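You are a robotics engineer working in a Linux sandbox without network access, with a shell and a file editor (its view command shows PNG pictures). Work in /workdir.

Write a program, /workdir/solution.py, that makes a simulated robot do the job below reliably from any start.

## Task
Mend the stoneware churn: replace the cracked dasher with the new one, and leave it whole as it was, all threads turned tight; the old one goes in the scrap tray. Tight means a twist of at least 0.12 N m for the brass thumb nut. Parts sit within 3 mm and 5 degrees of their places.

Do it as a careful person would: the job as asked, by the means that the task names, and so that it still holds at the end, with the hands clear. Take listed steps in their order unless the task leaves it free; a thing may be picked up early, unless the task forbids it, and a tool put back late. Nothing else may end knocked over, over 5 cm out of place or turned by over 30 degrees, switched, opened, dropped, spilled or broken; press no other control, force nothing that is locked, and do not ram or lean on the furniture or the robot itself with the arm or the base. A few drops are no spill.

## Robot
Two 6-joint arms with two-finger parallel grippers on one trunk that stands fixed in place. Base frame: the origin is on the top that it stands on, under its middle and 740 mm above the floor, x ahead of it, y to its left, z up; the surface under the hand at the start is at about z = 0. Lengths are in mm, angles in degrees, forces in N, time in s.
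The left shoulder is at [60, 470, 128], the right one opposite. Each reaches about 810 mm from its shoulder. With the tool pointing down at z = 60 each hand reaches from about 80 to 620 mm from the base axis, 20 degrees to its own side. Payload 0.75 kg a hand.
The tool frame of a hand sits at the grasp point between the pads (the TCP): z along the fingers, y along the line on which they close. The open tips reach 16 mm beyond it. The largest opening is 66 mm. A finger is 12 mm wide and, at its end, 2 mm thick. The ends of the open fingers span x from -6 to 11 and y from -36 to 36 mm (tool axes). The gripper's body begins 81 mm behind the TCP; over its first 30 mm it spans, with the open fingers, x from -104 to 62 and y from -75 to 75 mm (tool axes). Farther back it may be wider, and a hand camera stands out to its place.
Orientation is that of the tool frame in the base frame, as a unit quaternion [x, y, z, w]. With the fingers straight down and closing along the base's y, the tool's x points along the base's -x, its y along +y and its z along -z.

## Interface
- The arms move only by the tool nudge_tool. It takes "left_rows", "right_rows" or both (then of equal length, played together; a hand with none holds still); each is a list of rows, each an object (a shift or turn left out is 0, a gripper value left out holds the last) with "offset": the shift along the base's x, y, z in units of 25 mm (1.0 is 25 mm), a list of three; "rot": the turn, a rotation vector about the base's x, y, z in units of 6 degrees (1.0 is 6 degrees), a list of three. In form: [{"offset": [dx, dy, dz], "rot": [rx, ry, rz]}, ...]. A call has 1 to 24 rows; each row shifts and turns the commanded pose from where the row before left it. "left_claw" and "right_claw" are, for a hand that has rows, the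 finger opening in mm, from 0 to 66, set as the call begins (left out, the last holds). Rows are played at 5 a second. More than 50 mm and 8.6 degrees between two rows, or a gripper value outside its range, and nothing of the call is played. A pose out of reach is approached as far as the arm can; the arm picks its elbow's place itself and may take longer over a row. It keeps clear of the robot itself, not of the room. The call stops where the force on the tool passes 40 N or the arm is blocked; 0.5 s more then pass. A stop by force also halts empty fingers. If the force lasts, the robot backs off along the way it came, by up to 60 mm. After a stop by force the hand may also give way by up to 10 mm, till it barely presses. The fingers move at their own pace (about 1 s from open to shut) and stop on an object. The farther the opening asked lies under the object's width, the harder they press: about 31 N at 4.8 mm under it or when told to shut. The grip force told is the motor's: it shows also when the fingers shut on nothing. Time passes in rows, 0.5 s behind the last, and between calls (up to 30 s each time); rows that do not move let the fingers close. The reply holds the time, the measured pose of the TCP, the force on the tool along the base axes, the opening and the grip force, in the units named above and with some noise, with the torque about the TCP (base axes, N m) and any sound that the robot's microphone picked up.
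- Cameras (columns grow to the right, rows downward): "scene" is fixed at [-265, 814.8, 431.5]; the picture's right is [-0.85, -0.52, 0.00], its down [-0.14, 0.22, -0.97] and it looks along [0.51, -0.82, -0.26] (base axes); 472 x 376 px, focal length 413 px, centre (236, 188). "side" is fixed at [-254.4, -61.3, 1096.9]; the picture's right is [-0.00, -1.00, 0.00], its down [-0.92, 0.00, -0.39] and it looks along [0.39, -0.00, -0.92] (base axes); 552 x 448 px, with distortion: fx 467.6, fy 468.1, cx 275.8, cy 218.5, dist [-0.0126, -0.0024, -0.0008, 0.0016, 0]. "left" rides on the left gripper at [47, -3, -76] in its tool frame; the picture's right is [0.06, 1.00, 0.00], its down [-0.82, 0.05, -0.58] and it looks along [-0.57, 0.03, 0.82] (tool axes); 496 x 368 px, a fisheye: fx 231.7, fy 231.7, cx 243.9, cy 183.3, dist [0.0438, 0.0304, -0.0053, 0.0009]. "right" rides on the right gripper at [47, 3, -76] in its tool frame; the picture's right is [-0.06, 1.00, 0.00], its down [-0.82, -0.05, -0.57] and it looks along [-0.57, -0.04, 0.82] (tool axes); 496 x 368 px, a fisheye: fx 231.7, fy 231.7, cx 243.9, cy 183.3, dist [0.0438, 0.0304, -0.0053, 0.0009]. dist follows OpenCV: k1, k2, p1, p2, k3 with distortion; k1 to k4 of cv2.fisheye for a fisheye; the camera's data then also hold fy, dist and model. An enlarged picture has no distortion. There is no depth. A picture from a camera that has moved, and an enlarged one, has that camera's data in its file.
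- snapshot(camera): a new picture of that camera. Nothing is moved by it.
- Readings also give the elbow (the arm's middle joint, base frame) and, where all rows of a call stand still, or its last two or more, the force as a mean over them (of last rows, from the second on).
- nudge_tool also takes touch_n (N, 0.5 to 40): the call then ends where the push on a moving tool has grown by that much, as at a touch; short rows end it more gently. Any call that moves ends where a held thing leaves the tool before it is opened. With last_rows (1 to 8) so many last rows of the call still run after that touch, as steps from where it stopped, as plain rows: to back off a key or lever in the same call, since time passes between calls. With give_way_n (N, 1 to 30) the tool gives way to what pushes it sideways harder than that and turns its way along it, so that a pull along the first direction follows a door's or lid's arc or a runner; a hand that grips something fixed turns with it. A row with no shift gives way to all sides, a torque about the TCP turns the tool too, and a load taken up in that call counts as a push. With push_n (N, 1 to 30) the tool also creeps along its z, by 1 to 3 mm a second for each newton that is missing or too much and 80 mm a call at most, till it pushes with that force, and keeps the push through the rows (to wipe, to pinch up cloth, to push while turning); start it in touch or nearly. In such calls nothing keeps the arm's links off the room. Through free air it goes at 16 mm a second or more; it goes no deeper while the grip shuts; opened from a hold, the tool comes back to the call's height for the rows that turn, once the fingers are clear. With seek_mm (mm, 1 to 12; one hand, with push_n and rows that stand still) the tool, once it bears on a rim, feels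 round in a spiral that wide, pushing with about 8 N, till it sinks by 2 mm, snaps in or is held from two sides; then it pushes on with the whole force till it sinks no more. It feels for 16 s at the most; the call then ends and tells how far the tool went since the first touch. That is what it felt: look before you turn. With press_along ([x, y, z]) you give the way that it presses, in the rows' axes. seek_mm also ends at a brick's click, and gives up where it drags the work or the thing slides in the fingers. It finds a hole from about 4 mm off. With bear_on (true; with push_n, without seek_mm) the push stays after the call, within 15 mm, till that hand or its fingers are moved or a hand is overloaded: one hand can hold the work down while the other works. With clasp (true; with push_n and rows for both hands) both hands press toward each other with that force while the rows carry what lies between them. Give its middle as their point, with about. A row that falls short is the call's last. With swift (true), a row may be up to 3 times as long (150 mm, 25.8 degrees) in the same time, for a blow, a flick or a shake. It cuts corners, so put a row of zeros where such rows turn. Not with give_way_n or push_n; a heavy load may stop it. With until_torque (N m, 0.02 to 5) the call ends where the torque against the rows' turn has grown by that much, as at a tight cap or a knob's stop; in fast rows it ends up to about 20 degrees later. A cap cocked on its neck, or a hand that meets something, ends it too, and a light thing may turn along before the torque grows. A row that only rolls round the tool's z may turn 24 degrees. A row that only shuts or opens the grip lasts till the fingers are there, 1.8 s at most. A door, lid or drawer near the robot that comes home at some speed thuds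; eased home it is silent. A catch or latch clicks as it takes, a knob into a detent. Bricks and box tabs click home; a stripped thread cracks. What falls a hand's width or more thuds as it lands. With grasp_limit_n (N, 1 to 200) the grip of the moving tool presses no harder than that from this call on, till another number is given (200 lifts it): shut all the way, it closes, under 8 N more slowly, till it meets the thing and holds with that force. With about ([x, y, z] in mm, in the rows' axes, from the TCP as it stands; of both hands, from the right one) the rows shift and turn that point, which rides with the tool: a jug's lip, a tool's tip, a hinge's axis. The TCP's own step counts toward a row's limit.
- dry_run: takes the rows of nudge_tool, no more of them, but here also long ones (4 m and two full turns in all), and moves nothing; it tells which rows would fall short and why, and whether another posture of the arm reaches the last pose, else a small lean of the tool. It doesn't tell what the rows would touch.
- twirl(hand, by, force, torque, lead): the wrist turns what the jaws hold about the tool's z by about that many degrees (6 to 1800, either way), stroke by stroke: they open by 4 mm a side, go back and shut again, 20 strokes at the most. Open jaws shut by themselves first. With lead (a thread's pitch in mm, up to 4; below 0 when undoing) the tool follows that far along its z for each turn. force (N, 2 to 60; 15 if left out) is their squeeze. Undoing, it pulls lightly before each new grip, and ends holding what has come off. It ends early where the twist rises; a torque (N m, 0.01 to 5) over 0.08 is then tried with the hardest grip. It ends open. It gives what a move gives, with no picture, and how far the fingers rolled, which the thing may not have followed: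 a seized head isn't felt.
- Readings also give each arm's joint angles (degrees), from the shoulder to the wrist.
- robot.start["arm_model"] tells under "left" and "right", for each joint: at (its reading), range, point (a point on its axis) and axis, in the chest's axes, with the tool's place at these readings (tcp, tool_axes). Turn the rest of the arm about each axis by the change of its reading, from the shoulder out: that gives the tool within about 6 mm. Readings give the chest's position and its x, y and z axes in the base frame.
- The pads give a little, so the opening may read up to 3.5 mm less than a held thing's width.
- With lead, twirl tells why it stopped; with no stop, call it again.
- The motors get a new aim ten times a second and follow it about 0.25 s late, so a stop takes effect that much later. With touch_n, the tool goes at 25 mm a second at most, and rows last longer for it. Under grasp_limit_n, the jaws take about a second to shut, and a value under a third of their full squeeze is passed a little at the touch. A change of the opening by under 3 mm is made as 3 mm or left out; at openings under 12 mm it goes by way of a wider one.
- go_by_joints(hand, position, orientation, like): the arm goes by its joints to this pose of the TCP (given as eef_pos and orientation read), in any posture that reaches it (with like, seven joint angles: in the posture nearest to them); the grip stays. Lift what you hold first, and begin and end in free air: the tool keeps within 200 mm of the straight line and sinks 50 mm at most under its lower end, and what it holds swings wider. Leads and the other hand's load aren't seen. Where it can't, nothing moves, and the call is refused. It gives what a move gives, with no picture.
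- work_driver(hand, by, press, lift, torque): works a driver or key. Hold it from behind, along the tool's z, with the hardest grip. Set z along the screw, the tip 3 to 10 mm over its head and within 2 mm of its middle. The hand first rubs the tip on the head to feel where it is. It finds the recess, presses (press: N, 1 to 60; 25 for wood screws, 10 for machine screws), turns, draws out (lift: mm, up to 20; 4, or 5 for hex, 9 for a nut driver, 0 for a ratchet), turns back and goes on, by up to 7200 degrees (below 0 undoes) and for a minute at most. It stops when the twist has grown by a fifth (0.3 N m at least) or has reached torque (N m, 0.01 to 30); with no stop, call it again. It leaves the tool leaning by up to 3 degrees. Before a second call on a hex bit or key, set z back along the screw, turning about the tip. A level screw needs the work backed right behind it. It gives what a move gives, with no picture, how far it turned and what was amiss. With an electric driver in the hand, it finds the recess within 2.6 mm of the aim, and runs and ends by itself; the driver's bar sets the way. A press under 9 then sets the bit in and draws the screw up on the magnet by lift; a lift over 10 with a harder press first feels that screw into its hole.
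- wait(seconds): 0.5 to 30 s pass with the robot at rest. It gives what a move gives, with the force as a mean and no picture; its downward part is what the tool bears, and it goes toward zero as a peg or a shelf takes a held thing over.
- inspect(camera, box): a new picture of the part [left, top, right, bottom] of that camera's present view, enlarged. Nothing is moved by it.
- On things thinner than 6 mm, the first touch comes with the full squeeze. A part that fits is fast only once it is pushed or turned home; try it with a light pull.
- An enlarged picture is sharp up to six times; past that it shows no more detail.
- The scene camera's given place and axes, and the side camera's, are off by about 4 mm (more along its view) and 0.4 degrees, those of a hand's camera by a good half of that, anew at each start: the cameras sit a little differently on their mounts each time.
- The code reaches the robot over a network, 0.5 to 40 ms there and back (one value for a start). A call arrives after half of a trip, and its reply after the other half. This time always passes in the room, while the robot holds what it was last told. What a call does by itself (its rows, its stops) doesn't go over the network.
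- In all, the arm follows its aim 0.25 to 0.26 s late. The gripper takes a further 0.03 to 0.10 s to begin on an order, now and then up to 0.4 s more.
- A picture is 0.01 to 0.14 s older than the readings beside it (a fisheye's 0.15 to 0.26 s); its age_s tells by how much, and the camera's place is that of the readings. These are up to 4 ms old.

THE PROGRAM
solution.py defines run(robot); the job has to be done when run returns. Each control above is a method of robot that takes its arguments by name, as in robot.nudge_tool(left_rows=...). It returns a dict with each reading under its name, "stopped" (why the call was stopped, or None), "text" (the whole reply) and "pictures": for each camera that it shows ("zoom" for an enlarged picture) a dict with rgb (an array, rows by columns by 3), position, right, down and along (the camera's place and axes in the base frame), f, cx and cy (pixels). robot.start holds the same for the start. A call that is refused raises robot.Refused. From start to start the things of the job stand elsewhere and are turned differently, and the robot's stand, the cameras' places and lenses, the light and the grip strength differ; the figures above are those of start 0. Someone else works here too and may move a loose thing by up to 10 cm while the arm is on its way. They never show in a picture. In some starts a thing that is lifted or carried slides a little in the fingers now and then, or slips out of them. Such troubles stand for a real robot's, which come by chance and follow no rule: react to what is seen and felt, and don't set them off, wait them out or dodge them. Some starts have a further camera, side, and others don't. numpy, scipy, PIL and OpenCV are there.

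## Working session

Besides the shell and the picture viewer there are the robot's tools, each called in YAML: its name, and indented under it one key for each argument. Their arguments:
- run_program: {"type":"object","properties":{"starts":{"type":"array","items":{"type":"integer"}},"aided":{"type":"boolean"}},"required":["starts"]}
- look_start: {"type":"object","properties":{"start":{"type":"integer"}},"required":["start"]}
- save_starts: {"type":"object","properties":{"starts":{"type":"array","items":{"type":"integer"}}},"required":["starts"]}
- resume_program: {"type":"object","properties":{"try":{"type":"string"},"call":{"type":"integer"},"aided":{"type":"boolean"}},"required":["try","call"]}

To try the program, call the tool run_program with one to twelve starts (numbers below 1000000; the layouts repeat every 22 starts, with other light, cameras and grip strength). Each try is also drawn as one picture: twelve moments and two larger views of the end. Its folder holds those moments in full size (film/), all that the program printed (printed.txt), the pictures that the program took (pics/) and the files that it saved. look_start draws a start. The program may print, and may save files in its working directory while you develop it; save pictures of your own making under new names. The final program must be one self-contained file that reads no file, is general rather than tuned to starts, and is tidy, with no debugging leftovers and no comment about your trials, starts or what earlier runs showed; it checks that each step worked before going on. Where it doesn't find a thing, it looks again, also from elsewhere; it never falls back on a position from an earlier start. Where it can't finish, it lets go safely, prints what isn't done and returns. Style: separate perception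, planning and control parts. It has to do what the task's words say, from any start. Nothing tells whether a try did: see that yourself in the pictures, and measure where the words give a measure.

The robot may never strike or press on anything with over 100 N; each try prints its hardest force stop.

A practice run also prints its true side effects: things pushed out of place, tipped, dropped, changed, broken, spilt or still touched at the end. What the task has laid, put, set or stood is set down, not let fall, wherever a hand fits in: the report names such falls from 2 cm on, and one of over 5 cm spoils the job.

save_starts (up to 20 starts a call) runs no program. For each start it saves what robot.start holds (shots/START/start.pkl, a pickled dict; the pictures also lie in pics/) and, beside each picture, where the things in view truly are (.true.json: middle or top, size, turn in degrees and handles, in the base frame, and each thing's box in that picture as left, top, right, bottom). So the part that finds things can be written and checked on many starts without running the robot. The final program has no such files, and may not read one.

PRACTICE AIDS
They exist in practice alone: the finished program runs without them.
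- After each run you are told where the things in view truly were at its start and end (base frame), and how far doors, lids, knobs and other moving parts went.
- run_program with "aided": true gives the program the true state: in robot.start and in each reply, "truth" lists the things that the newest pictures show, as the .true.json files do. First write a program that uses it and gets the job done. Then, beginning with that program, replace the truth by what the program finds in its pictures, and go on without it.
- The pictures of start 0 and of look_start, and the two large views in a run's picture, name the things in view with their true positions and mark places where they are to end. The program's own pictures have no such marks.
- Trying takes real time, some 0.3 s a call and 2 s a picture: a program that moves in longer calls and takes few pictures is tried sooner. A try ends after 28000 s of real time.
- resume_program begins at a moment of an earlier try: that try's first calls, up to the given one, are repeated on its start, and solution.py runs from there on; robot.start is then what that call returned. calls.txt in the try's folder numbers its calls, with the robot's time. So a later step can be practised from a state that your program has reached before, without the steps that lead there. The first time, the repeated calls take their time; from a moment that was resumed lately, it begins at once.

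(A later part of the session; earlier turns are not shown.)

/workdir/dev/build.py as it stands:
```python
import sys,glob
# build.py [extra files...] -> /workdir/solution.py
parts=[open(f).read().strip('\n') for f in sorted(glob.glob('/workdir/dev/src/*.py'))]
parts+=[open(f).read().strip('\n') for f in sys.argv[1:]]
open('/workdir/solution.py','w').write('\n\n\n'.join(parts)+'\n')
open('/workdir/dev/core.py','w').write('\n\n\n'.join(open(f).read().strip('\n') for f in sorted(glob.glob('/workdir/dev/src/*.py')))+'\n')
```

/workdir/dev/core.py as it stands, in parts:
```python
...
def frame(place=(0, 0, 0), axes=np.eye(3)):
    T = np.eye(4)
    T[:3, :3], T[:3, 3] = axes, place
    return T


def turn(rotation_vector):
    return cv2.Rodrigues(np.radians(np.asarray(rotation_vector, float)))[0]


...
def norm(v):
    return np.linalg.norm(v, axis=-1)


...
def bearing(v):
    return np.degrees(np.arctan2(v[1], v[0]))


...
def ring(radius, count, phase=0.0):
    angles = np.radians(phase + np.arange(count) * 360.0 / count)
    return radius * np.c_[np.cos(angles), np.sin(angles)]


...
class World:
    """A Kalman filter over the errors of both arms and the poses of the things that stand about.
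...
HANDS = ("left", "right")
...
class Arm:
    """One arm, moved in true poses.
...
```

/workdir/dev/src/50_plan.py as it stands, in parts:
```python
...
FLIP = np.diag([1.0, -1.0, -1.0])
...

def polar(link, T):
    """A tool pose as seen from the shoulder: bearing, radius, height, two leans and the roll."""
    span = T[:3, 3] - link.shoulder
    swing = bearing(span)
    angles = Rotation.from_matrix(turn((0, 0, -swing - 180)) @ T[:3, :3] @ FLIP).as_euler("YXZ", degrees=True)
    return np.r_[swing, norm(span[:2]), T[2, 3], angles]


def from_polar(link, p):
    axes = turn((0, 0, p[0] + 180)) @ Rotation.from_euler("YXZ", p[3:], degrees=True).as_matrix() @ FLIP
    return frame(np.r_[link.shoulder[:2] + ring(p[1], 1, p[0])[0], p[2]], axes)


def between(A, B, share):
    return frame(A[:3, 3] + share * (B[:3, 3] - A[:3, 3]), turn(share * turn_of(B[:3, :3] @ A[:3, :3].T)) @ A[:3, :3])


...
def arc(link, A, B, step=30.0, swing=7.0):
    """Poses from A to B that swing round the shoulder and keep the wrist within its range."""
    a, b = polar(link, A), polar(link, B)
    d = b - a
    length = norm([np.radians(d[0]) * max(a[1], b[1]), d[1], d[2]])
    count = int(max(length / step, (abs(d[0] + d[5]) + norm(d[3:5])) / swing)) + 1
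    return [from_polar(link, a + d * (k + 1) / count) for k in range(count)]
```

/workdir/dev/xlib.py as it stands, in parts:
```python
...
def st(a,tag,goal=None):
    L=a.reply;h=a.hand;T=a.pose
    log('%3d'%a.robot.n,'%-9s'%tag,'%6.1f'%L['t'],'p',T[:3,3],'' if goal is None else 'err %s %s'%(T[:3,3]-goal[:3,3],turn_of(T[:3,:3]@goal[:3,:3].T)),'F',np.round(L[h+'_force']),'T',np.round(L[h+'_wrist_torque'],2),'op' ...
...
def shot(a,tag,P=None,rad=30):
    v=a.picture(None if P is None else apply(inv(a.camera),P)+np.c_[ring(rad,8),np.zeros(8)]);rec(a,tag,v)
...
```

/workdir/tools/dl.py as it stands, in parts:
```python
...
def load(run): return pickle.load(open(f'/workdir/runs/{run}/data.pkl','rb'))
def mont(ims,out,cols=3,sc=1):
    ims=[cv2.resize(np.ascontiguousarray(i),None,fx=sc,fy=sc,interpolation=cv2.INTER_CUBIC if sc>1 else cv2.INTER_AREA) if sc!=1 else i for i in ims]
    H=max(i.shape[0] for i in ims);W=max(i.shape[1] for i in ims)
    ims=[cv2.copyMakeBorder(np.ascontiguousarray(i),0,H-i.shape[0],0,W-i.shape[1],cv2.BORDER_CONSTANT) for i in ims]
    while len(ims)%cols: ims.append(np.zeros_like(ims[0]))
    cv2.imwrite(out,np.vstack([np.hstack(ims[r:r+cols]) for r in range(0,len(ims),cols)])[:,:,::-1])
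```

```bash
cd /workdir; cat dev/geo5.py dev/geo6.py dev/lay.py; cat tools/dl.py tools/m.py; python -c "
import json
print(json.dumps(json.load(open('shots/0/pics/000_scene.true.json' if __import__('os').path.exists('shots/0/pics/000_scene.true.json') else __import__('glob').glob('shots/0/**/*.true.json',recursive=True)[0])),indent=0)[:3000])"; ls shots/0 shots/0/*
```

```text
from ba2 import *
d=load('011_start0')
def hexa(a,ph=30):return ring(a/np.cos(np.pi/6),6,ph)
def hole(s,poly,z,n=3):
    c=np.c_[poly,np.full(len(poly),z)];e=np.roll(c,-1,0)-c
    for p,q in zip(c,e): s._edge(p+spread(n)*q,unit(q),UP,-unit(np.cross(q,UP)),4,12,1)
    return s
def crank(g,key):
    s=Shape().lathe([(0,0),(g['hr'],0),(g['hr'],g['hz']),(8,g['hz'])],count=36,rungs=3)
    hole(s,hexa(g['ha']),g['hz'])
    s.prism(rect(14,g['ax'],-g['aw'],g['aw']),g['az0'],g['az1'],along=[10,3,10,0],up=0)
    s.lathe([(0,g['kz0']),(g['kr0'],g['kz0']),(g['kr'],g['kz1']),(g['kr2'],42),(0,42)],at=(g['kx'],0),weights=[0.5,1,1],rungs=6,count=20)
    return s
G=dict(hr=17,hz=12,ha=9,ax=63,aw=6.5,az0=2,az1=8,kz0=8,kr0=7.5,kr=8,kz1=40,kr2=6,kx=56)
obs=mkobs(d,range(13,19),upright(302,559,0,22))
G=bundle(obs,crank,G,[k for k in G if k not in('hr',)])
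ims=[draw(obs[i]['view'],[(crank(G,0),obs[i]['T'])],obs[i]['block'])[200:900,100:800] for i in (0,2,3,4)]
def dasher(g,key):
    s=Shape().lathe([(0,0),(g['r'],0),(g['r'],g['z1']),(8,g['z1'])],count=24,rungs=8,weights=[0,1])
    s.prism(hexa(g['ha']),g['z1'],111,along=3,up=2,bottom=0)
    s.lathe([(9,111),(g['br'],111),(g['br'],100)],count=16)
    for k in range(4): s.add(Shape().prism(rect(10,50,-g['bt'],g['bt']),g['bz0'],g['bz1'],along=[6,1,6,0],up=[0,6,6,0]),upright(yaw=90*k))
    return s
G=dict(r=10,z1=99,ha=8.5,br=4.5,bt=2.5,bz0=2,bz1=60)
obs=mkobs(d,range(33,37),upright(482,397,2,-33))
G=bundle(obs,dasher,G,list(G))
ims+=[draw(obs[i]['view'],[(dasher(G,0),obs[i]['T'])],obs[i]['block'])[100:800,150:850] for i in (0,3)]
mont(ims,'/workdir/view/a.png',3,.8)
from ba2 import *
d=load('011_start0')
def crock(g,key):
    s=Shape().prism(rect(-90,90,-80,80),0,g['bz'],along=14,up=0,bottom=0)
    s.lathe([(0,15),(g['ro'],15),(g['ro'],g['zo']),(g['r1'],106),(g['r2'],106),(g['ri'],g['zi']),(g['ri'],25)],weights=[0,1,1,1,1],rungs=0,count=72)
    s.solids=s.solids[:1]+[Shape().lathe([(0,0),(62,0),(62,22),(0,22)]).solids[0]]
    for k in range(12): s.solids+=Shape().prism(rect(57,62.5,-15.3,15.3),15,104.5).placed(upright(yaw=30*k))
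    s.lathe([(0,26),(g['wr'],26),(g['wr'],g['wz']),(4,g['wz'])],rungs=0,count=20,weights=[0,1])
    s.lathe([(0,30),(g['rr'],30),(g['rr'],g['sz']),(3,g['sz'])],rungs=12,count=12,weights=[0,1])
    s.lathe([(0,142),(g['tr'],142),(g['tr'],g['tz']),(g['tr2'],153),(0,153)],rungs=4,count=12,weights=[0,1,1])
    return s
G=dict(bz=15.1,ro=64,zo=104,r1=62.5,r2=57.5,ri=56,zi=104,wr=10,wz=30,rr=4,sz=141.5,tr=3,tz=152.3,tr2=2.3)
obs=mkobs(d,range(37,43),upright(147.7,241.9,0,-91.8),(1,1,1,.2,.2,1))
G=bundle(obs,crock,G,list(G))
ims=[draw(obs[i]['view'],[(crock(G,0),obs[i]['T'])],obs[i]['block'])[50:950,50:950] for i in (0,3,5)]
def lid(g,key):
    s=Shape().lathe([(0,g['z0']),(66,g['z0']),(66,g['z1']),(g['r2'],g['z2']),(23,g['z2'])],count=90,rungs=0)
    s.lathe([(30,g['z2']),(g['br'],g['z2']),(g['br'],g['bz']),(g['br2'],28),(g['hr'],28),(g['hr'],0)],count=40,rungs=0,weights=[.5,1,1,1])
    return s
G=dict(z0=6,z1=15,r2=63,z2=18,br=23,bz=27,br2=22,hr=11.5)
obs=mkobs(d,range(24,27),upright(331,398,0,0),(3,3,3,.4,.4,.1))+mkobs(d,range(19,22),upright(147.7,241.9,100,0),(1,1,1,.2,.2,.1))
for o in obs[3:]:o['block']+=Shape().lathe([(0,120),(10.5,120),(10.5,142),(0,142)]).lathe([(0,120),(4,120),(4,154),(0,154)]).placed(inv(o['cam'])@upright(147.7,241.9))
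G=bundle(obs,lid,G,list(G))
ims+=[draw(obs[i]['view'],[(lid(G,0),obs[i]['T'])],obs[i]['block'])[50:950,50:950] for i in (2,)]
def nut(g,key):
    return Shape().lathe([(0,0),(g['r0'],0),(g['r0'],11),(12.5,11.01),(12.5,12),(g['hr'],12),(g['hr'],0)],count=36,rungs=3,weights=[1,0,0,1,1])
G=dict(r0=13,hr=3.3)
obs=mkobs(d,range(4,7),upright(423,559,2,0),(3,3,3,.4,.4,.1))
G=bundle(obs,nut,G,list(G))
ims+=[draw(obs[i]['view'],[(nut(G,0),obs[i]['T'])],obs[i]['block'])[50:950,50:950] for i in (0,2)]
mont(ims,'/workdir/view/a.png',3,.65)
from ba2 import *
import json
def tr(i):
    t={}
    for c in ('scene','side','left','right'):
        for x in json.load(open(f'/workdir/shots/{i}/pics/000_{c}.true.json'))['things']:t[x['name']]=x
    return t
if __name__=='__main__':
  ims=[]
  X,Y=np.meshgrid(np.arange(700,-350,-3.5),np.arange(750,-750,-3.5),indexing='ij')
  def px(p):return (int((750-p[1])/3.5),int((700-p[0])/3.5))
  for i in range(22):
    s=pickle.load(open(f'/workdir/shots/{i}/start.pkl','rb'));v=View(s['pictures']['side'])
    uv=v.pixels(apply(inv(v.pose),np.stack([X,Y,0*X],-1)))
    im=cv2.remap(v.rgb,uv.astype(np.float32),None,cv2.INTER_LINEAR)
    for n,t in tr(i).items():
        if n in('stoneware churn','new dasher','scrap tray','leaflet'):
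            P=apply(upright(*t['centre'][:2],0,t['yaw']),np.c_[rect(-.5,.5,-.5,.5)*t['size'][:2],np.zeros(4)])
            cv2.polylines(im,[np.array([px(p) for p in P])],True,(255,0,255),1)
    for h,sg in(('left',1),('right',-1)):
        cv2.circle(im,px((60,470*sg)),int(550/3.5),(0,255,255),1);cv2.circle(im,px(s[h+'_eef_pos']),3,(255,0,0),-1)
    cv2.circle(im,px((0,0)),3,(255,255,0),-1)
    cv2.putText(im,str(i),(4,22),0,.8,(255,255,0),2);ims.append(im)
    print(i,[(h,np.round(s[h+'_eef_pos']).tolist()) for h in HANDS],np.round(s['pictures']['scene']['position']))
  mont(ims[:12],'/workdir/view/a.png',4,1);mont(ims[12:],'/workdir/view/b.png',4,1)
import pickle,sys,cv2,numpy as np
def load(run): return pickle.load(open(f'/workdir/runs/{run}/data.pkl','rb'))
def mont(ims,out,cols=3,sc=1):
    ims=[cv2.resize(np.ascontiguousarray(i),None,fx=sc,fy=sc,interpolation=cv2.INTER_CUBIC if sc>1 else cv2.INTER_AREA) if sc!=1 else i for i in ims]
    H=max(i.shape[0] for i in ims);W=max(i.shape[1] for i in ims)
    ims=[cv2.copyMakeBorder(np.ascontiguousarray(i),0,H-i.shape[0],0,W-i.shape[1],cv2.BORDER_CONSTANT) for i in ims]
    while len(ims)%cols: ims.append(np.zeros_like(ims[0]))
    cv2.imwrite(out,np.vstack([np.hstack(ims[r:r+cols]) for r in range(0,len(ims),cols)])[:,:,::-1])
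import sys, cv2, numpy as np
# usage: m.py out cols scale files...
out,cols,sc=sys.argv[1],int(sys.argv[2]),float(sys.argv[3])
ims=[]
for f in sys.argv[4:]:
    im=cv2.imread(f)
    im=cv2.resize(im,None,fx=sc,fy=sc,interpolation=cv2.INTER_AREA if sc<1 else cv2.INTER_CUBIC)
    cv2.putText(im,f.split('/')[-1][:-4],(4,16),0,0.5,(0,255,255),1)
    ims.append(im)
H=max(i.shape[0] for i in ims);W=max(i.shape[1] for i in ims)
ims=[cv2.copyMakeBorder(i,0,H-i.shape[0],0,W-i.shape[1],cv2.BORDER_CONSTANT) for i in ims]
while len(ims)%cols: ims.append(np.zeros_like(ims[0]))
cv2.imwrite(out,np.vstack([np.hstack(ims[r:r+cols]) for r in range(0,len(ims),cols)]))
{
"time_s": 0.0,
"things": [
{
"name": "stoneware churn",
"centre": [
148.0,
242.0,
77.0
],
"size": [
180.0,
160.0,
153.0
],
"yaw": -92.0,
"tilt": 0,
"foot_top_z": [
0.0,
153.0
],
"box": [
188,
264,
274,
348
]
},
{
"name": "new dasher",
"centre": [
197.0,
-1.0,
56.0
],
"size": [
100.0,
100.0,
111.0
],
"yaw": -63.0,
"tilt": 0,
"foot_top_z": [
0.0,
111.0
],
"box": [
235,
216,
276,
269
]
},
{
"name": "wooden churn lid",
"centre": [
148.0,
242.0,
114.0
],
"size": [
132.0,
132.0,
28.0
],
"yaw": -92.0,
"tilt": 0,
"foot_top_z": [
100.0,
128.0
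],
"box": [
188,
242,
250,
277
]
},
{
"name": "red churn crank",
"centre": [
147.0,
216.0,
149.0
],
"size": [
81.0,
35.0,
42.0
],
"yaw": -92.0,
"tilt": 3,
"foot_top_z": [
126.0,
172.0
],
"box": [
205,
219,
237,
252
]
},
{
"name": "brass thumb nut",
"centre": [
148.0,
242.0,
148.0
],
"size": [
27.0,
27.0,
12.0
],
"yaw": -92.0,
"tilt": 0,
"foot_top_z": [
142.0,
154.0
],
"box": [
206,
234,
222,
245
]
},
{
"name": "crock scrap",
"top": [
103.0,
-232.0,
4.0
],
"size": [
164.0,
144.0
],
"yaw": -74.0
},
{
"name": "leaflet",
"centre": [
441.0,
28.0,
133.0
],
"size": [
420.0,
193.0,
265.0
],
"yaw": -100.0,
"tilt": 0,
"foot_top_z": [
0.0,
265.0
],
"box": [
80,
136,
248,
282
]
},
{
"name": "scrap tray",
"centre": [
103.0,
-232.0,
18.0
],
"size": [
170.0,
150.0,
35.0
],
"yaw": -74.0,
"tilt": 0,
"foot_top_z": [
0.0,
35.0
],
"box": [
295,
215,
354,
252
]
}
]
}
shots/0/start.pkl

shots/0:
pics
start.pkl

shots/0/pics:
000_left.json
000_left.png
000_left.true.json
000_right.json
000_right.png
000_right.true.json
000_scene.json
000_scene.png
000_scene.true.json
000_side.json
000_side.png
000_side.true.json
```

View /workdir/start0/pics/000_scene.png

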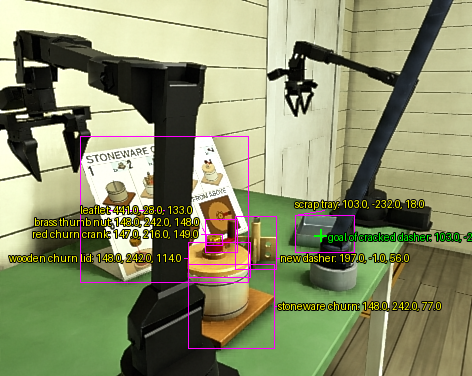

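View /workdir/start0/pics/000_side.png

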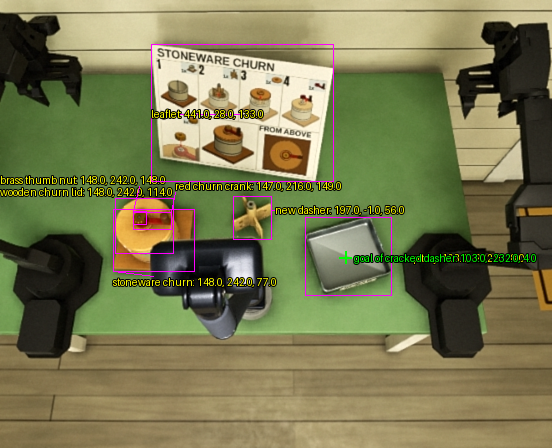

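```bash
cd /workdir/dev; cat ba2.py | head -60; python build.py; python lay.py
```

```text
import sys;sys.path[:0]=['/workdir/tools','/workdir/dev']
from dl import *
from core import *
np.set_printoptions(precision=2,suppress=True,linewidth=220)
def draw(view,items,blockers=(),sc=2):
    im=cv2.resize(view.rgb,None,fx=sc,fy=sc,interpolation=cv2.INTER_CUBIC)
    for shape,T in items:
        P,uv,n,w=view.visible(shape,T,blockers)
        if not len(P):continue
        off,st=view.edges_near(uv,n,2)
        for q,o,s in zip(uv,off,st):
            cv2.circle(im,tuple(np.round(((q+.5)*sc-.5)*8).astype(int)),12,(0,255,255) if abs(o)<1 and s>5 else (255,0,255),-1,cv2.LINE_AA,3)
    return im
def mkobs(d,idx,W,sig=(3,3,3,.4,.4,3),key=None):
    out=[]
    for i in idx:
        r=d[i];T=inv(r['cam'])@W
        out.append(dict(view=View(r['pic']),T=T,prior=T,sig=np.array(sig,float),block=finger_shadow(r['op']).placed(inv(r['mount'])),key=key,cam=r['cam']))
    return out
def bundle(obs,model,G,free,reaches=(6,5,4,3,3,2,2,2)):
    G=dict(G)
    for o in obs:o['T'],_,o['q']=o['view'].fit(model(G,o['key']),o['T'],np.diag(o['sig']**2),o['block'])
    for reach in reaches:
        Hs=np.eye(len(free))*.3;gs=np.zeros(len(free));cache={};allr=[]
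        for o in obs:
            key=o['key']
            if key not in cache:cache[key]=(model(G,key),[model({**G,k:G[k]+.02},key) for k in free])
            m,ms=cache[key];v=o['view'];T=o['T'];eye=inv(T)[:3,3]
            P,uv,n,w=v.visible(m,T,o['block']);A=m.outline(eye,v.focal[0])[0]
            ix=[np.abs(A-p).sum(1).argmin() for p in P]
            off,st=v.edges_near(uv,n,reach);r=-off
            k=w*np.clip((st-3)/12,0,1)/(1+(r/max(.6,reach/3))**2)**1.5
            J=np.stack([((v.pixels(apply(T@exp6(.01*e),P))-uv)*n).sum(1) for e in np.eye(6)],1)/.01
            K=np.stack([((v.pixels(apply(T,mm.outline(eye,v.focal[0])[0][ix]))-uv)*n).sum(1) for mm in ms],1)/.02
            I=np.diag(1/o['sig']**2);A=(J.T*k)@J+I;B=(J.T*k)@K;g=(J.T*k)@r+I@log6(inv(o['prior'])@T)
            Hs+=(K.T*k)@K-B.T@np.linalg.solve(A,B);gs+=(K.T*k)@r-B.T@np.linalg.solve(A,g)
            o['abg']=A,B,g;o['q']=w@((np.abs(r)<1)&(st>5))/w.sum();allr+=list(r[st>8])
        d=-np.linalg.solve(Hs,gs)
        for k,x in zip(free,d):G[k]+=x
        for o in obs:A,B,g=o['abg'];o['T']=o['T']@exp6(-np.linalg.solve(A,g+B@d))
    sd=np.sqrt(np.diag(np.linalg.inv(Hs)))
    print('med',np.median(np.abs(allr)).round(2),' '.join(f'{k}={G[k]:.2f}({s:.2f})' for k,s in zip(free,sd)))
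    for o in obs:print('  q %.2f'%o['q'],log6(o['cam']@o['T']))
    return G
0 [('left', [366.0, 399.0, 284.0]), ('right', [300.0, -470.0, 326.0])] [-265.  815.  432.]
1 [('left', [316.0, 160.0, 284.0]), ('right', [281.0, -74.0, 304.0])] [-401. -650.  572.]
2 [('left', [280.0, 77.0, 283.0]), ('right', [316.0, -162.0, 284.0])] [-594.  363.  560.]
3 [('left', [276.0, 90.0, 282.0]), ('right', [317.0, -158.0, 283.0])] [-597. 1008.  612.]
4 [('left', [301.0, 470.0, 326.0]), ('right', [260.0, -329.0, 331.0])] [-657. 1110.  654.]
5 [('left', [283.0, 65.0, 283.0]), ('right', [359.0, -292.0, 284.0])] [-322.  679.  580.]
6 [('left', [275.0, 317.0, 343.0]), ('right', [300.0, -470.0, 326.0])] [-423.  706.  505.]
7 [('left', [309.0, 173.0, 283.0]), ('right', [287.0, -44.0, 282.0])] [-461. -675.  550.]
8 [('left', [321.0, 150.0, 284.0]), ('right', [270.0, -106.0, 283.0])] [-369.  556.  555.]
9 [('left', [287.0, 46.0, 282.0]), ('right', [339.0, -307.0, 284.0])] [-526.  405.  442.]
10 [('left', [324.0, 144.0, 283.0]), ('right', [278.0, -81.0, 283.0])] [-665.  839.  572.]
11 [('left', [329.0, 321.0, 285.0]), ('right', [301.0, -470.0, 326.0])] [-850. 1188.  830.]
12 [('left', [284.0, 213.0, 308.0]), ('right', [283.0, -66.0, 283.0])] [ 874. -501.  486.]
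13 [('left', [304.0, 183.0, 284.0]), ('right', [275.0, -92.0, 283.0])] [-671. -852.  697.]
14 [('left', [277.0, 222.0, 330.0]), ('right', [279.0, -80.0, 282.0])] [-677.  860.  595.]
15 [('left', [283.0, 68.0, 282.0]), ('right', [331.0, -257.0, 285.0])] [ 462. -717.  430.]
16 [('left', [276.0, 315.0, 363.0]), ('right', [300.0, -470.0, 326.0])] [-332.  699.  466.]
17 [('left', [397.0, 470.0, 302.0]), ('right', [349.0, -457.0, 305.0])] [803. 656. 555.]
18 [('left', [300.0, 188.0, 284.0]), ('right', [284.0, -62.0, 282.0])] [818. 596. 535.]
19 [('left', [300.0, 470.0, 327.0]), ('right', [273.0, -226.0, 338.0])] [ 633. -741.  469.]
20 [('left', [327.0, 137.0, 283.0]), ('right', [272.0, -99.0, 284.0])] [-367.  579.  402.]
21 [('left', [276.0, 90.0, 283.0]), ('right', [325.0, -142.0, 283.0])] [-399. -813.  364.]
```

View /workdir/view/a.png

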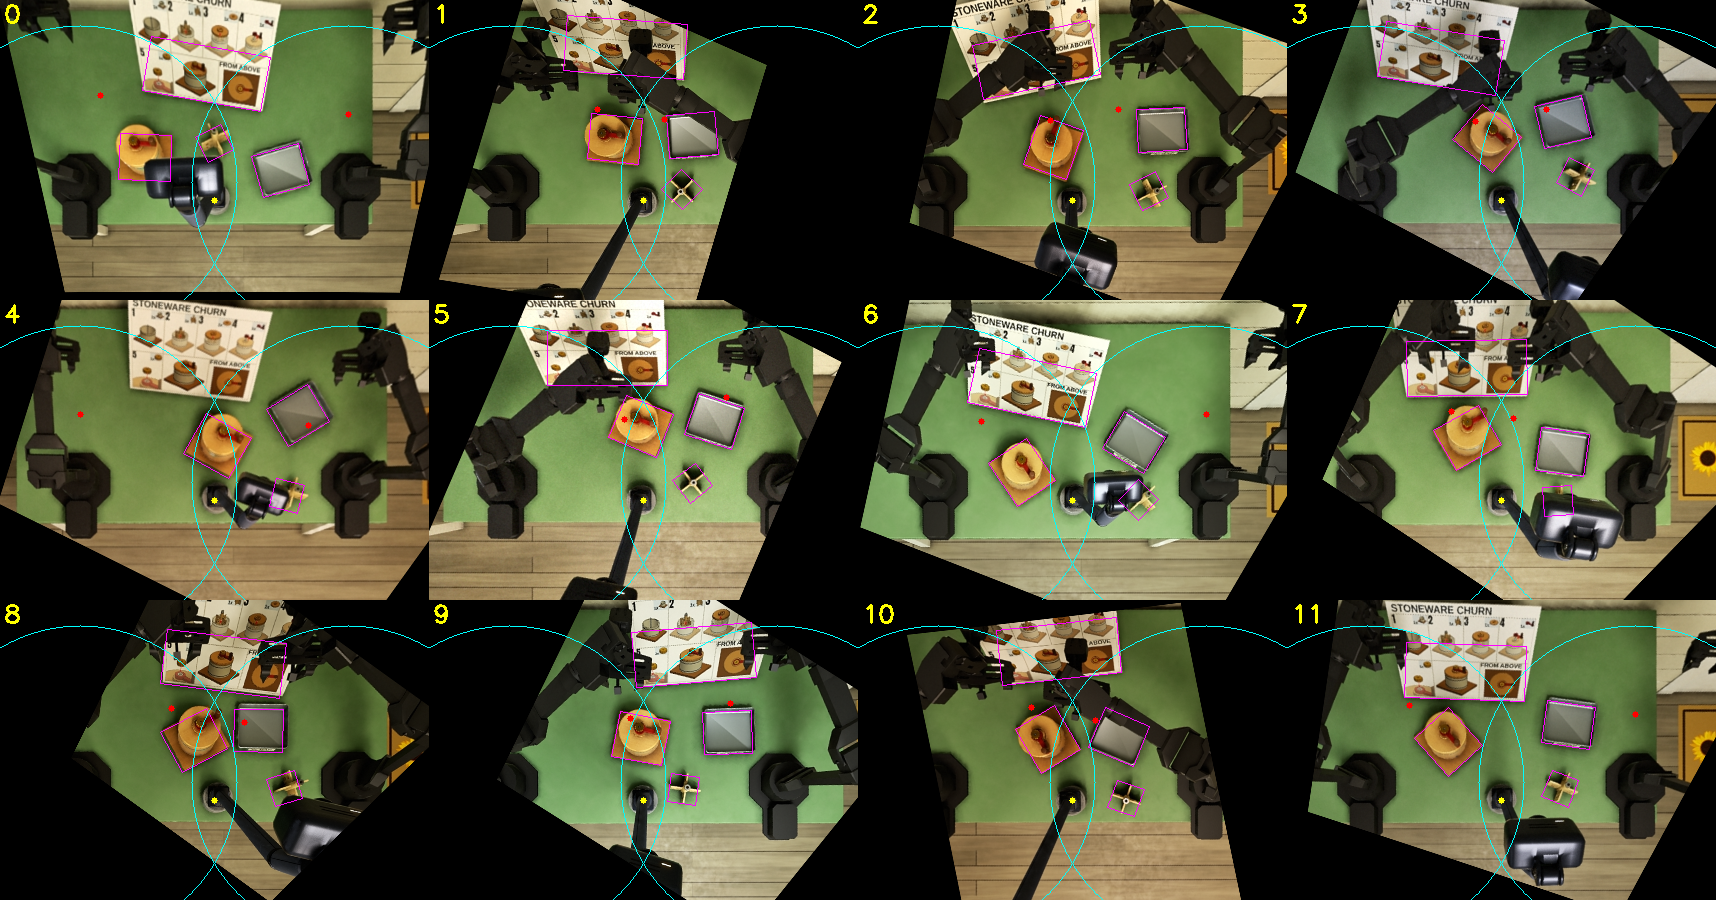

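View /workdir/view/b.png

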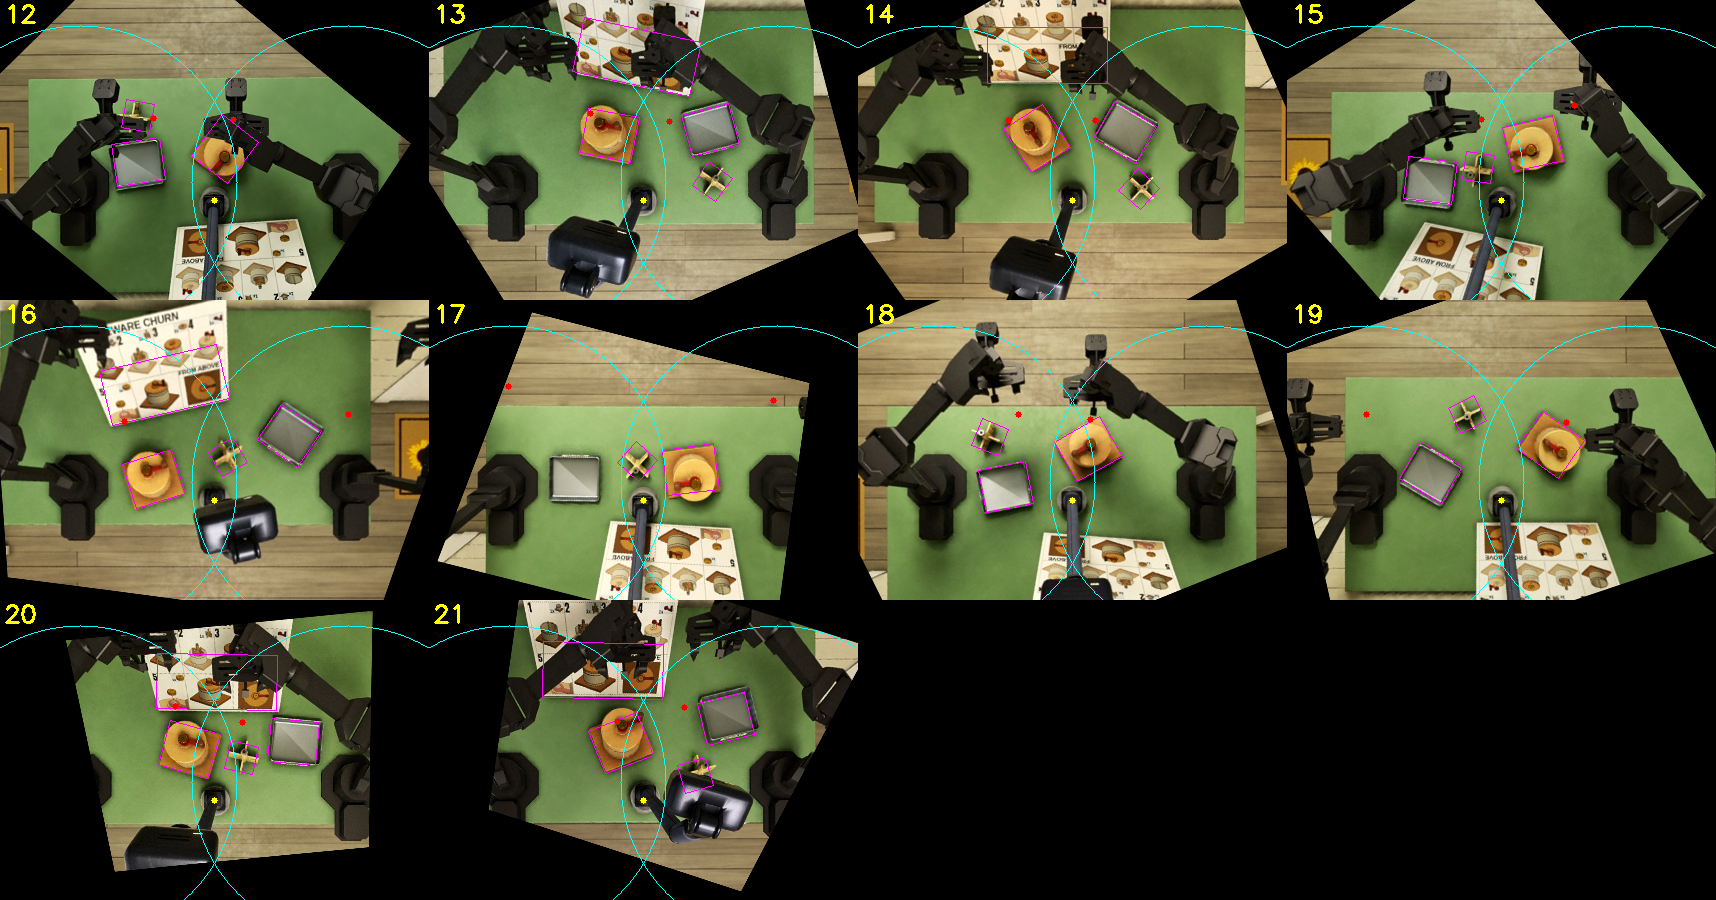

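```bash
cd /workdir/dev; python -c "
from ba2 import *
d=load('011_start0')
print([(i,r['tag']) for i,r in enumerate(d)])
mont([cv2.resize(d[i]['rgb'],(496,int(496*d[i]['rgb'].shape[0]/d[i]['rgb'].shape[1]))) for i in (0,3,7,11,12,19,22,23,27,31,32,37)],'/workdir/view/a.png',4,.9)
"; ls /workdir/view /workdir/runs/011_start0 /workdir/runs/003_start0/pics | head -80
```

```text
[(0, 'churn'), (1, 'churn'), (2, 'churn'), (3, 'nut held'), (4, 'nut'), (5, 'nut'), (6, 'nut'), (7, 'nonut'), (8, 'nonut'), (9, 'nonut'), (10, 'nonut'), (11, 'crank grip'), (12, 'crank held'), (13, 'crank'), (14, 'crank'), (15, 'crank'), (16, 'crank'), (17, 'crank'), (18, 'crank'), (19, 'nocrank'), (20, 'nocrank'), (21, 'nocrank'), (22, 'lid grip'), (23, 'lid held'), (24, 'lid'), (25, 'lid'), (26, 'lid'), (27, 'nolid'), (28, 'nolid'), (29, 'nolid'), (30, 'nolid'), (31, 'dasher grip'), (32, 'dasher held'), (33, 'old'), (34, 'old'), (35, 'old'), (36, 'old'), (37, 'empty'), (38, 'empty'), (39, 'empty'), (40, 'rod'), (41, 'rod'), (42, 'rod')]
/workdir/runs/003_start0/pics:
000_left.json
000_left.png
000_right.json
000_right.png
000_scene.json
000_scene.png
000_side.json
000_side.png
001_zoom.json
001_zoom.png

/workdir/runs/011_start0:
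calls.txt
data.pkl
film
film.png
fit01.png
fit02.png
fit03.png
log.txt
pics
printed.txt
solution.py
tape.pkl

/workdir/view:
a.png
b.png
c.png
scene_a.png
scene_b.png
side_a.png
side_b.png
```

View /workdir/view/a.png

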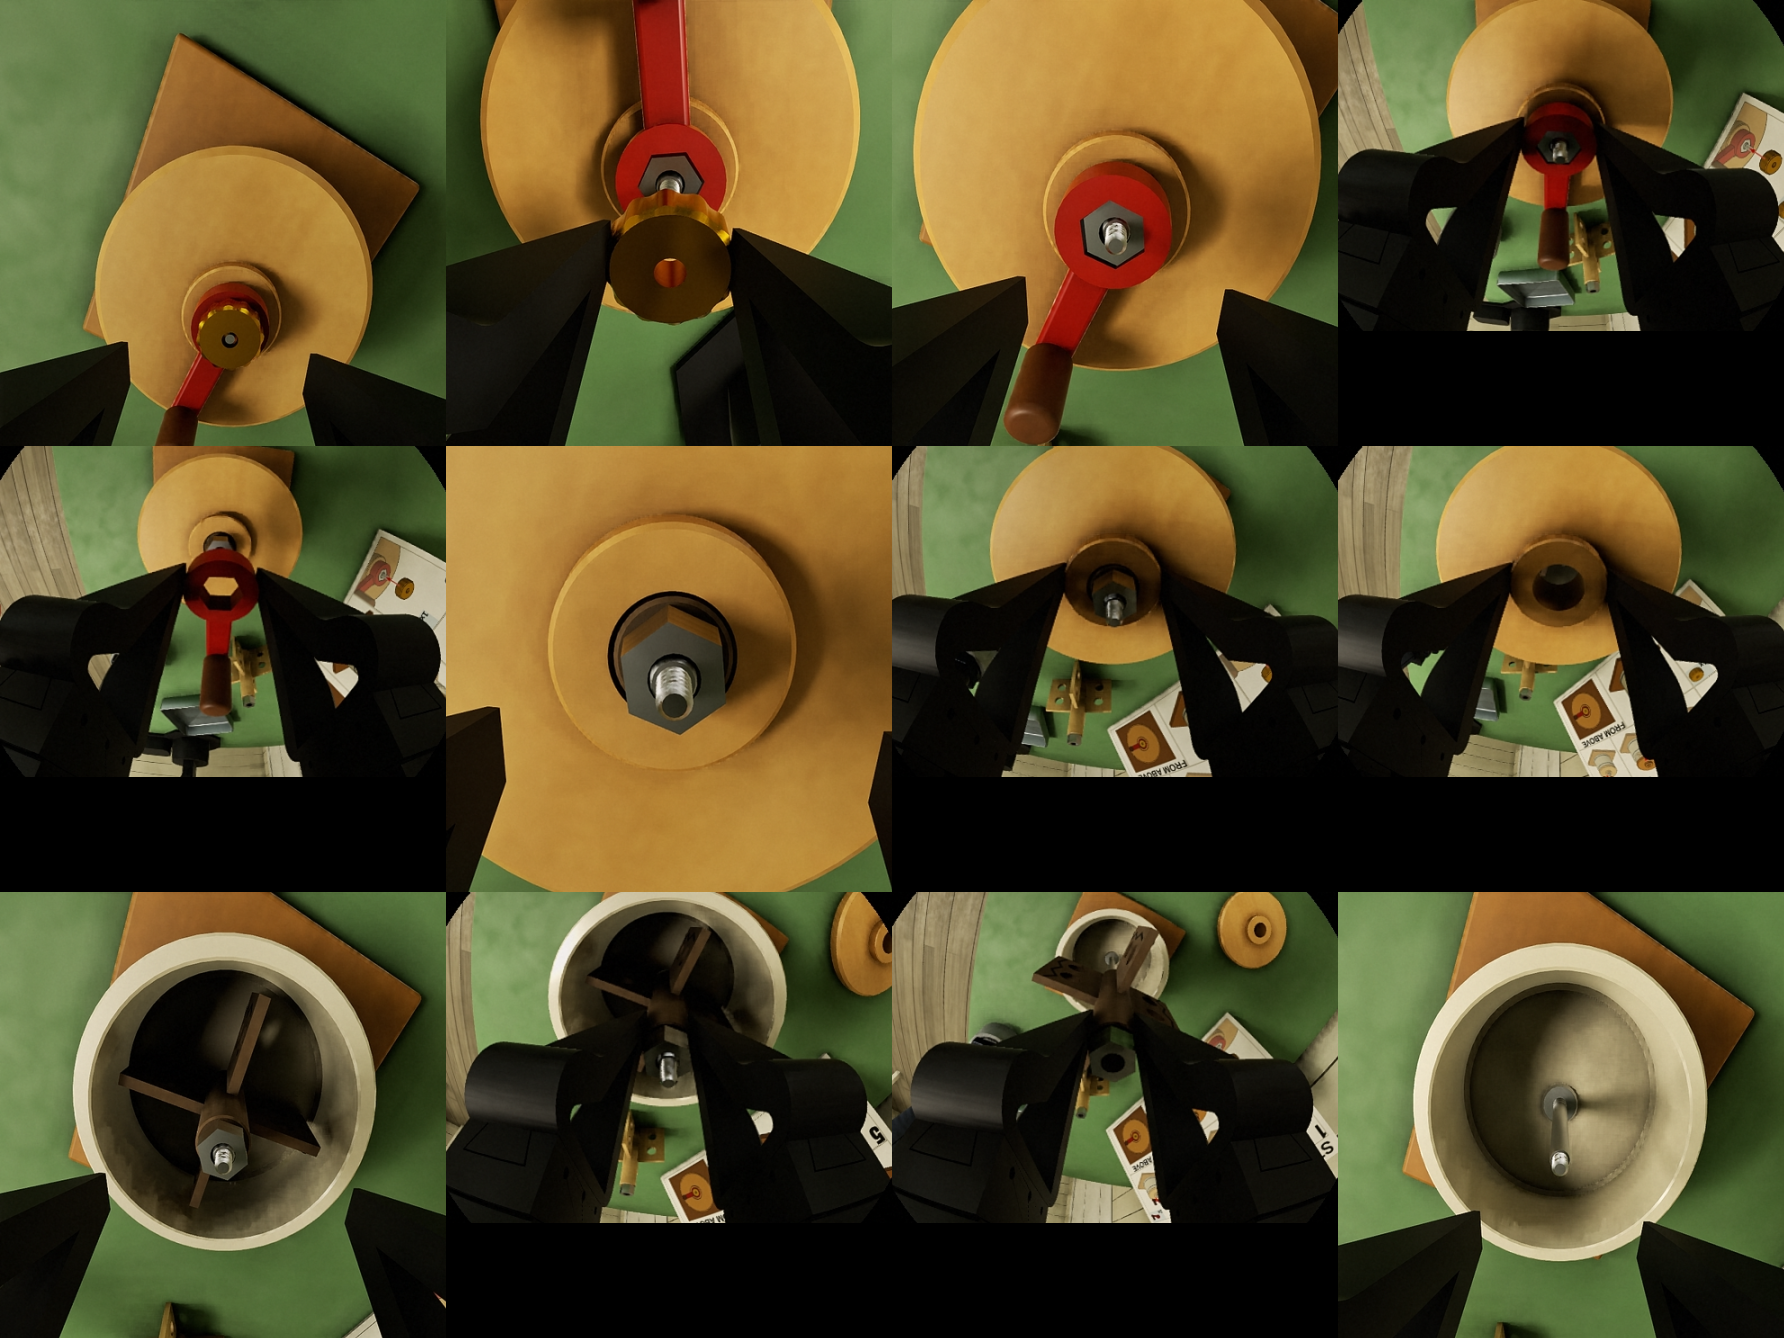

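```bash
cd /workdir; python - <<'E'
import re
p='dev/src/50_plan.py';s=open(p).read()
a=s.index('def polar');b=s.index('def between')
s=s[:a]+'''def polar(link, T):
    """A tool pose as seen from the shoulder: bearing, radius, height, the roll and two leans."""
    span = T[:3, 3] - link.shoulder
    swing = bearing(span)
    angles = Rotation.from_matrix(turn((0, 0, -swing - 180)) @ T[:3, :3] @ FLIP).as_euler("ZYX", degrees=True)
    return np.r_[swing, norm(span[:2]), T[2, 3], angles]


def from_polar(link, p):
    axes = turn((0, 0, p[0] + 180)) @ Rotation.from_euler("ZYX", p[3:], degrees=True).as_matrix() @ FLIP
    return frame(np.r_[link.shoulder[:2] + ring(p[1], 1, p[0])[0], p[2]], axes)


'''+s[b:]
s=s.replace("abs(d[0] + d[5]) + norm(d[3:5])","abs(d[0] + d[3]) + norm(d[4:])")
open(p,'w').write(s)
E
cat > dev/x4.py <<'E'
def run(robot):
    w=World(robot.start);arms={h:Arm(robot,w,h) for h in HANDS}
    def station(a,b,r,z=330): return from_polar(a.link,[-b*np.sign(a.link.shoulder[1]),r,z,0,0,0])
    for a in arms.values():
        a.swing(station(a,5,270),rest=2);st(a,'home');shot(a,'survey')
    for a in arms.values():
        for b,r in((62,400),(100,240),(55,250)):
            a.swing(station(a,b,r),rest=2);st(a,'view',station(a,b,r));shot(a,'survey')
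        a.swing(station(a,5,270))
E
python dev/build.py dev/xlib.py dev/x4.py dev/tape.py; python - <<'E'
import pickle
s=pickle.load(open('/workdir/shots/0/start.pkl','rb'))
for k,v in s['arm_model']['left'].items():print(k,v)
E
```

```text
at [13.11, -7.38, 0.0, 87.64, 0.03, 100.36, 13.04]
range [[-175.0, 175.0], [-104.0, 70.0], [0.0, 0.0], [2.0, 178.0], [-175.0, 175.0], [-105.0, 126.0], [-175.0, 175.0]]
point [[60.0, 470.0, -48.0], [60.0, 470.0, 0.0], [60.0, 470.0, 0.0], [80.0, 465.3, 305.2], [272.0, 420.7, 339.0], [367.9, 398.3, 356.0], [366.8, 398.5, 251.2]]
axis [[0.0, 0.0, -1.0], [0.2267, 0.974, 0.0], [0.0, 0.0, 0.0], [0.2267, 0.974, 0.0], [-0.9599, 0.2235, -0.1692], [0.2268, 0.9739, -0.0006], [0.0107, -0.0019, 0.9999]]
slides [False, False, False, False, False, False, False]
tcp [365.9, 398.7, 156.2]
tool_axes [[-1.0, 0.0004, 0.0099], [0.0004, 1.0, 0.0019], [-0.0099, 0.0019, -1.0]]
```

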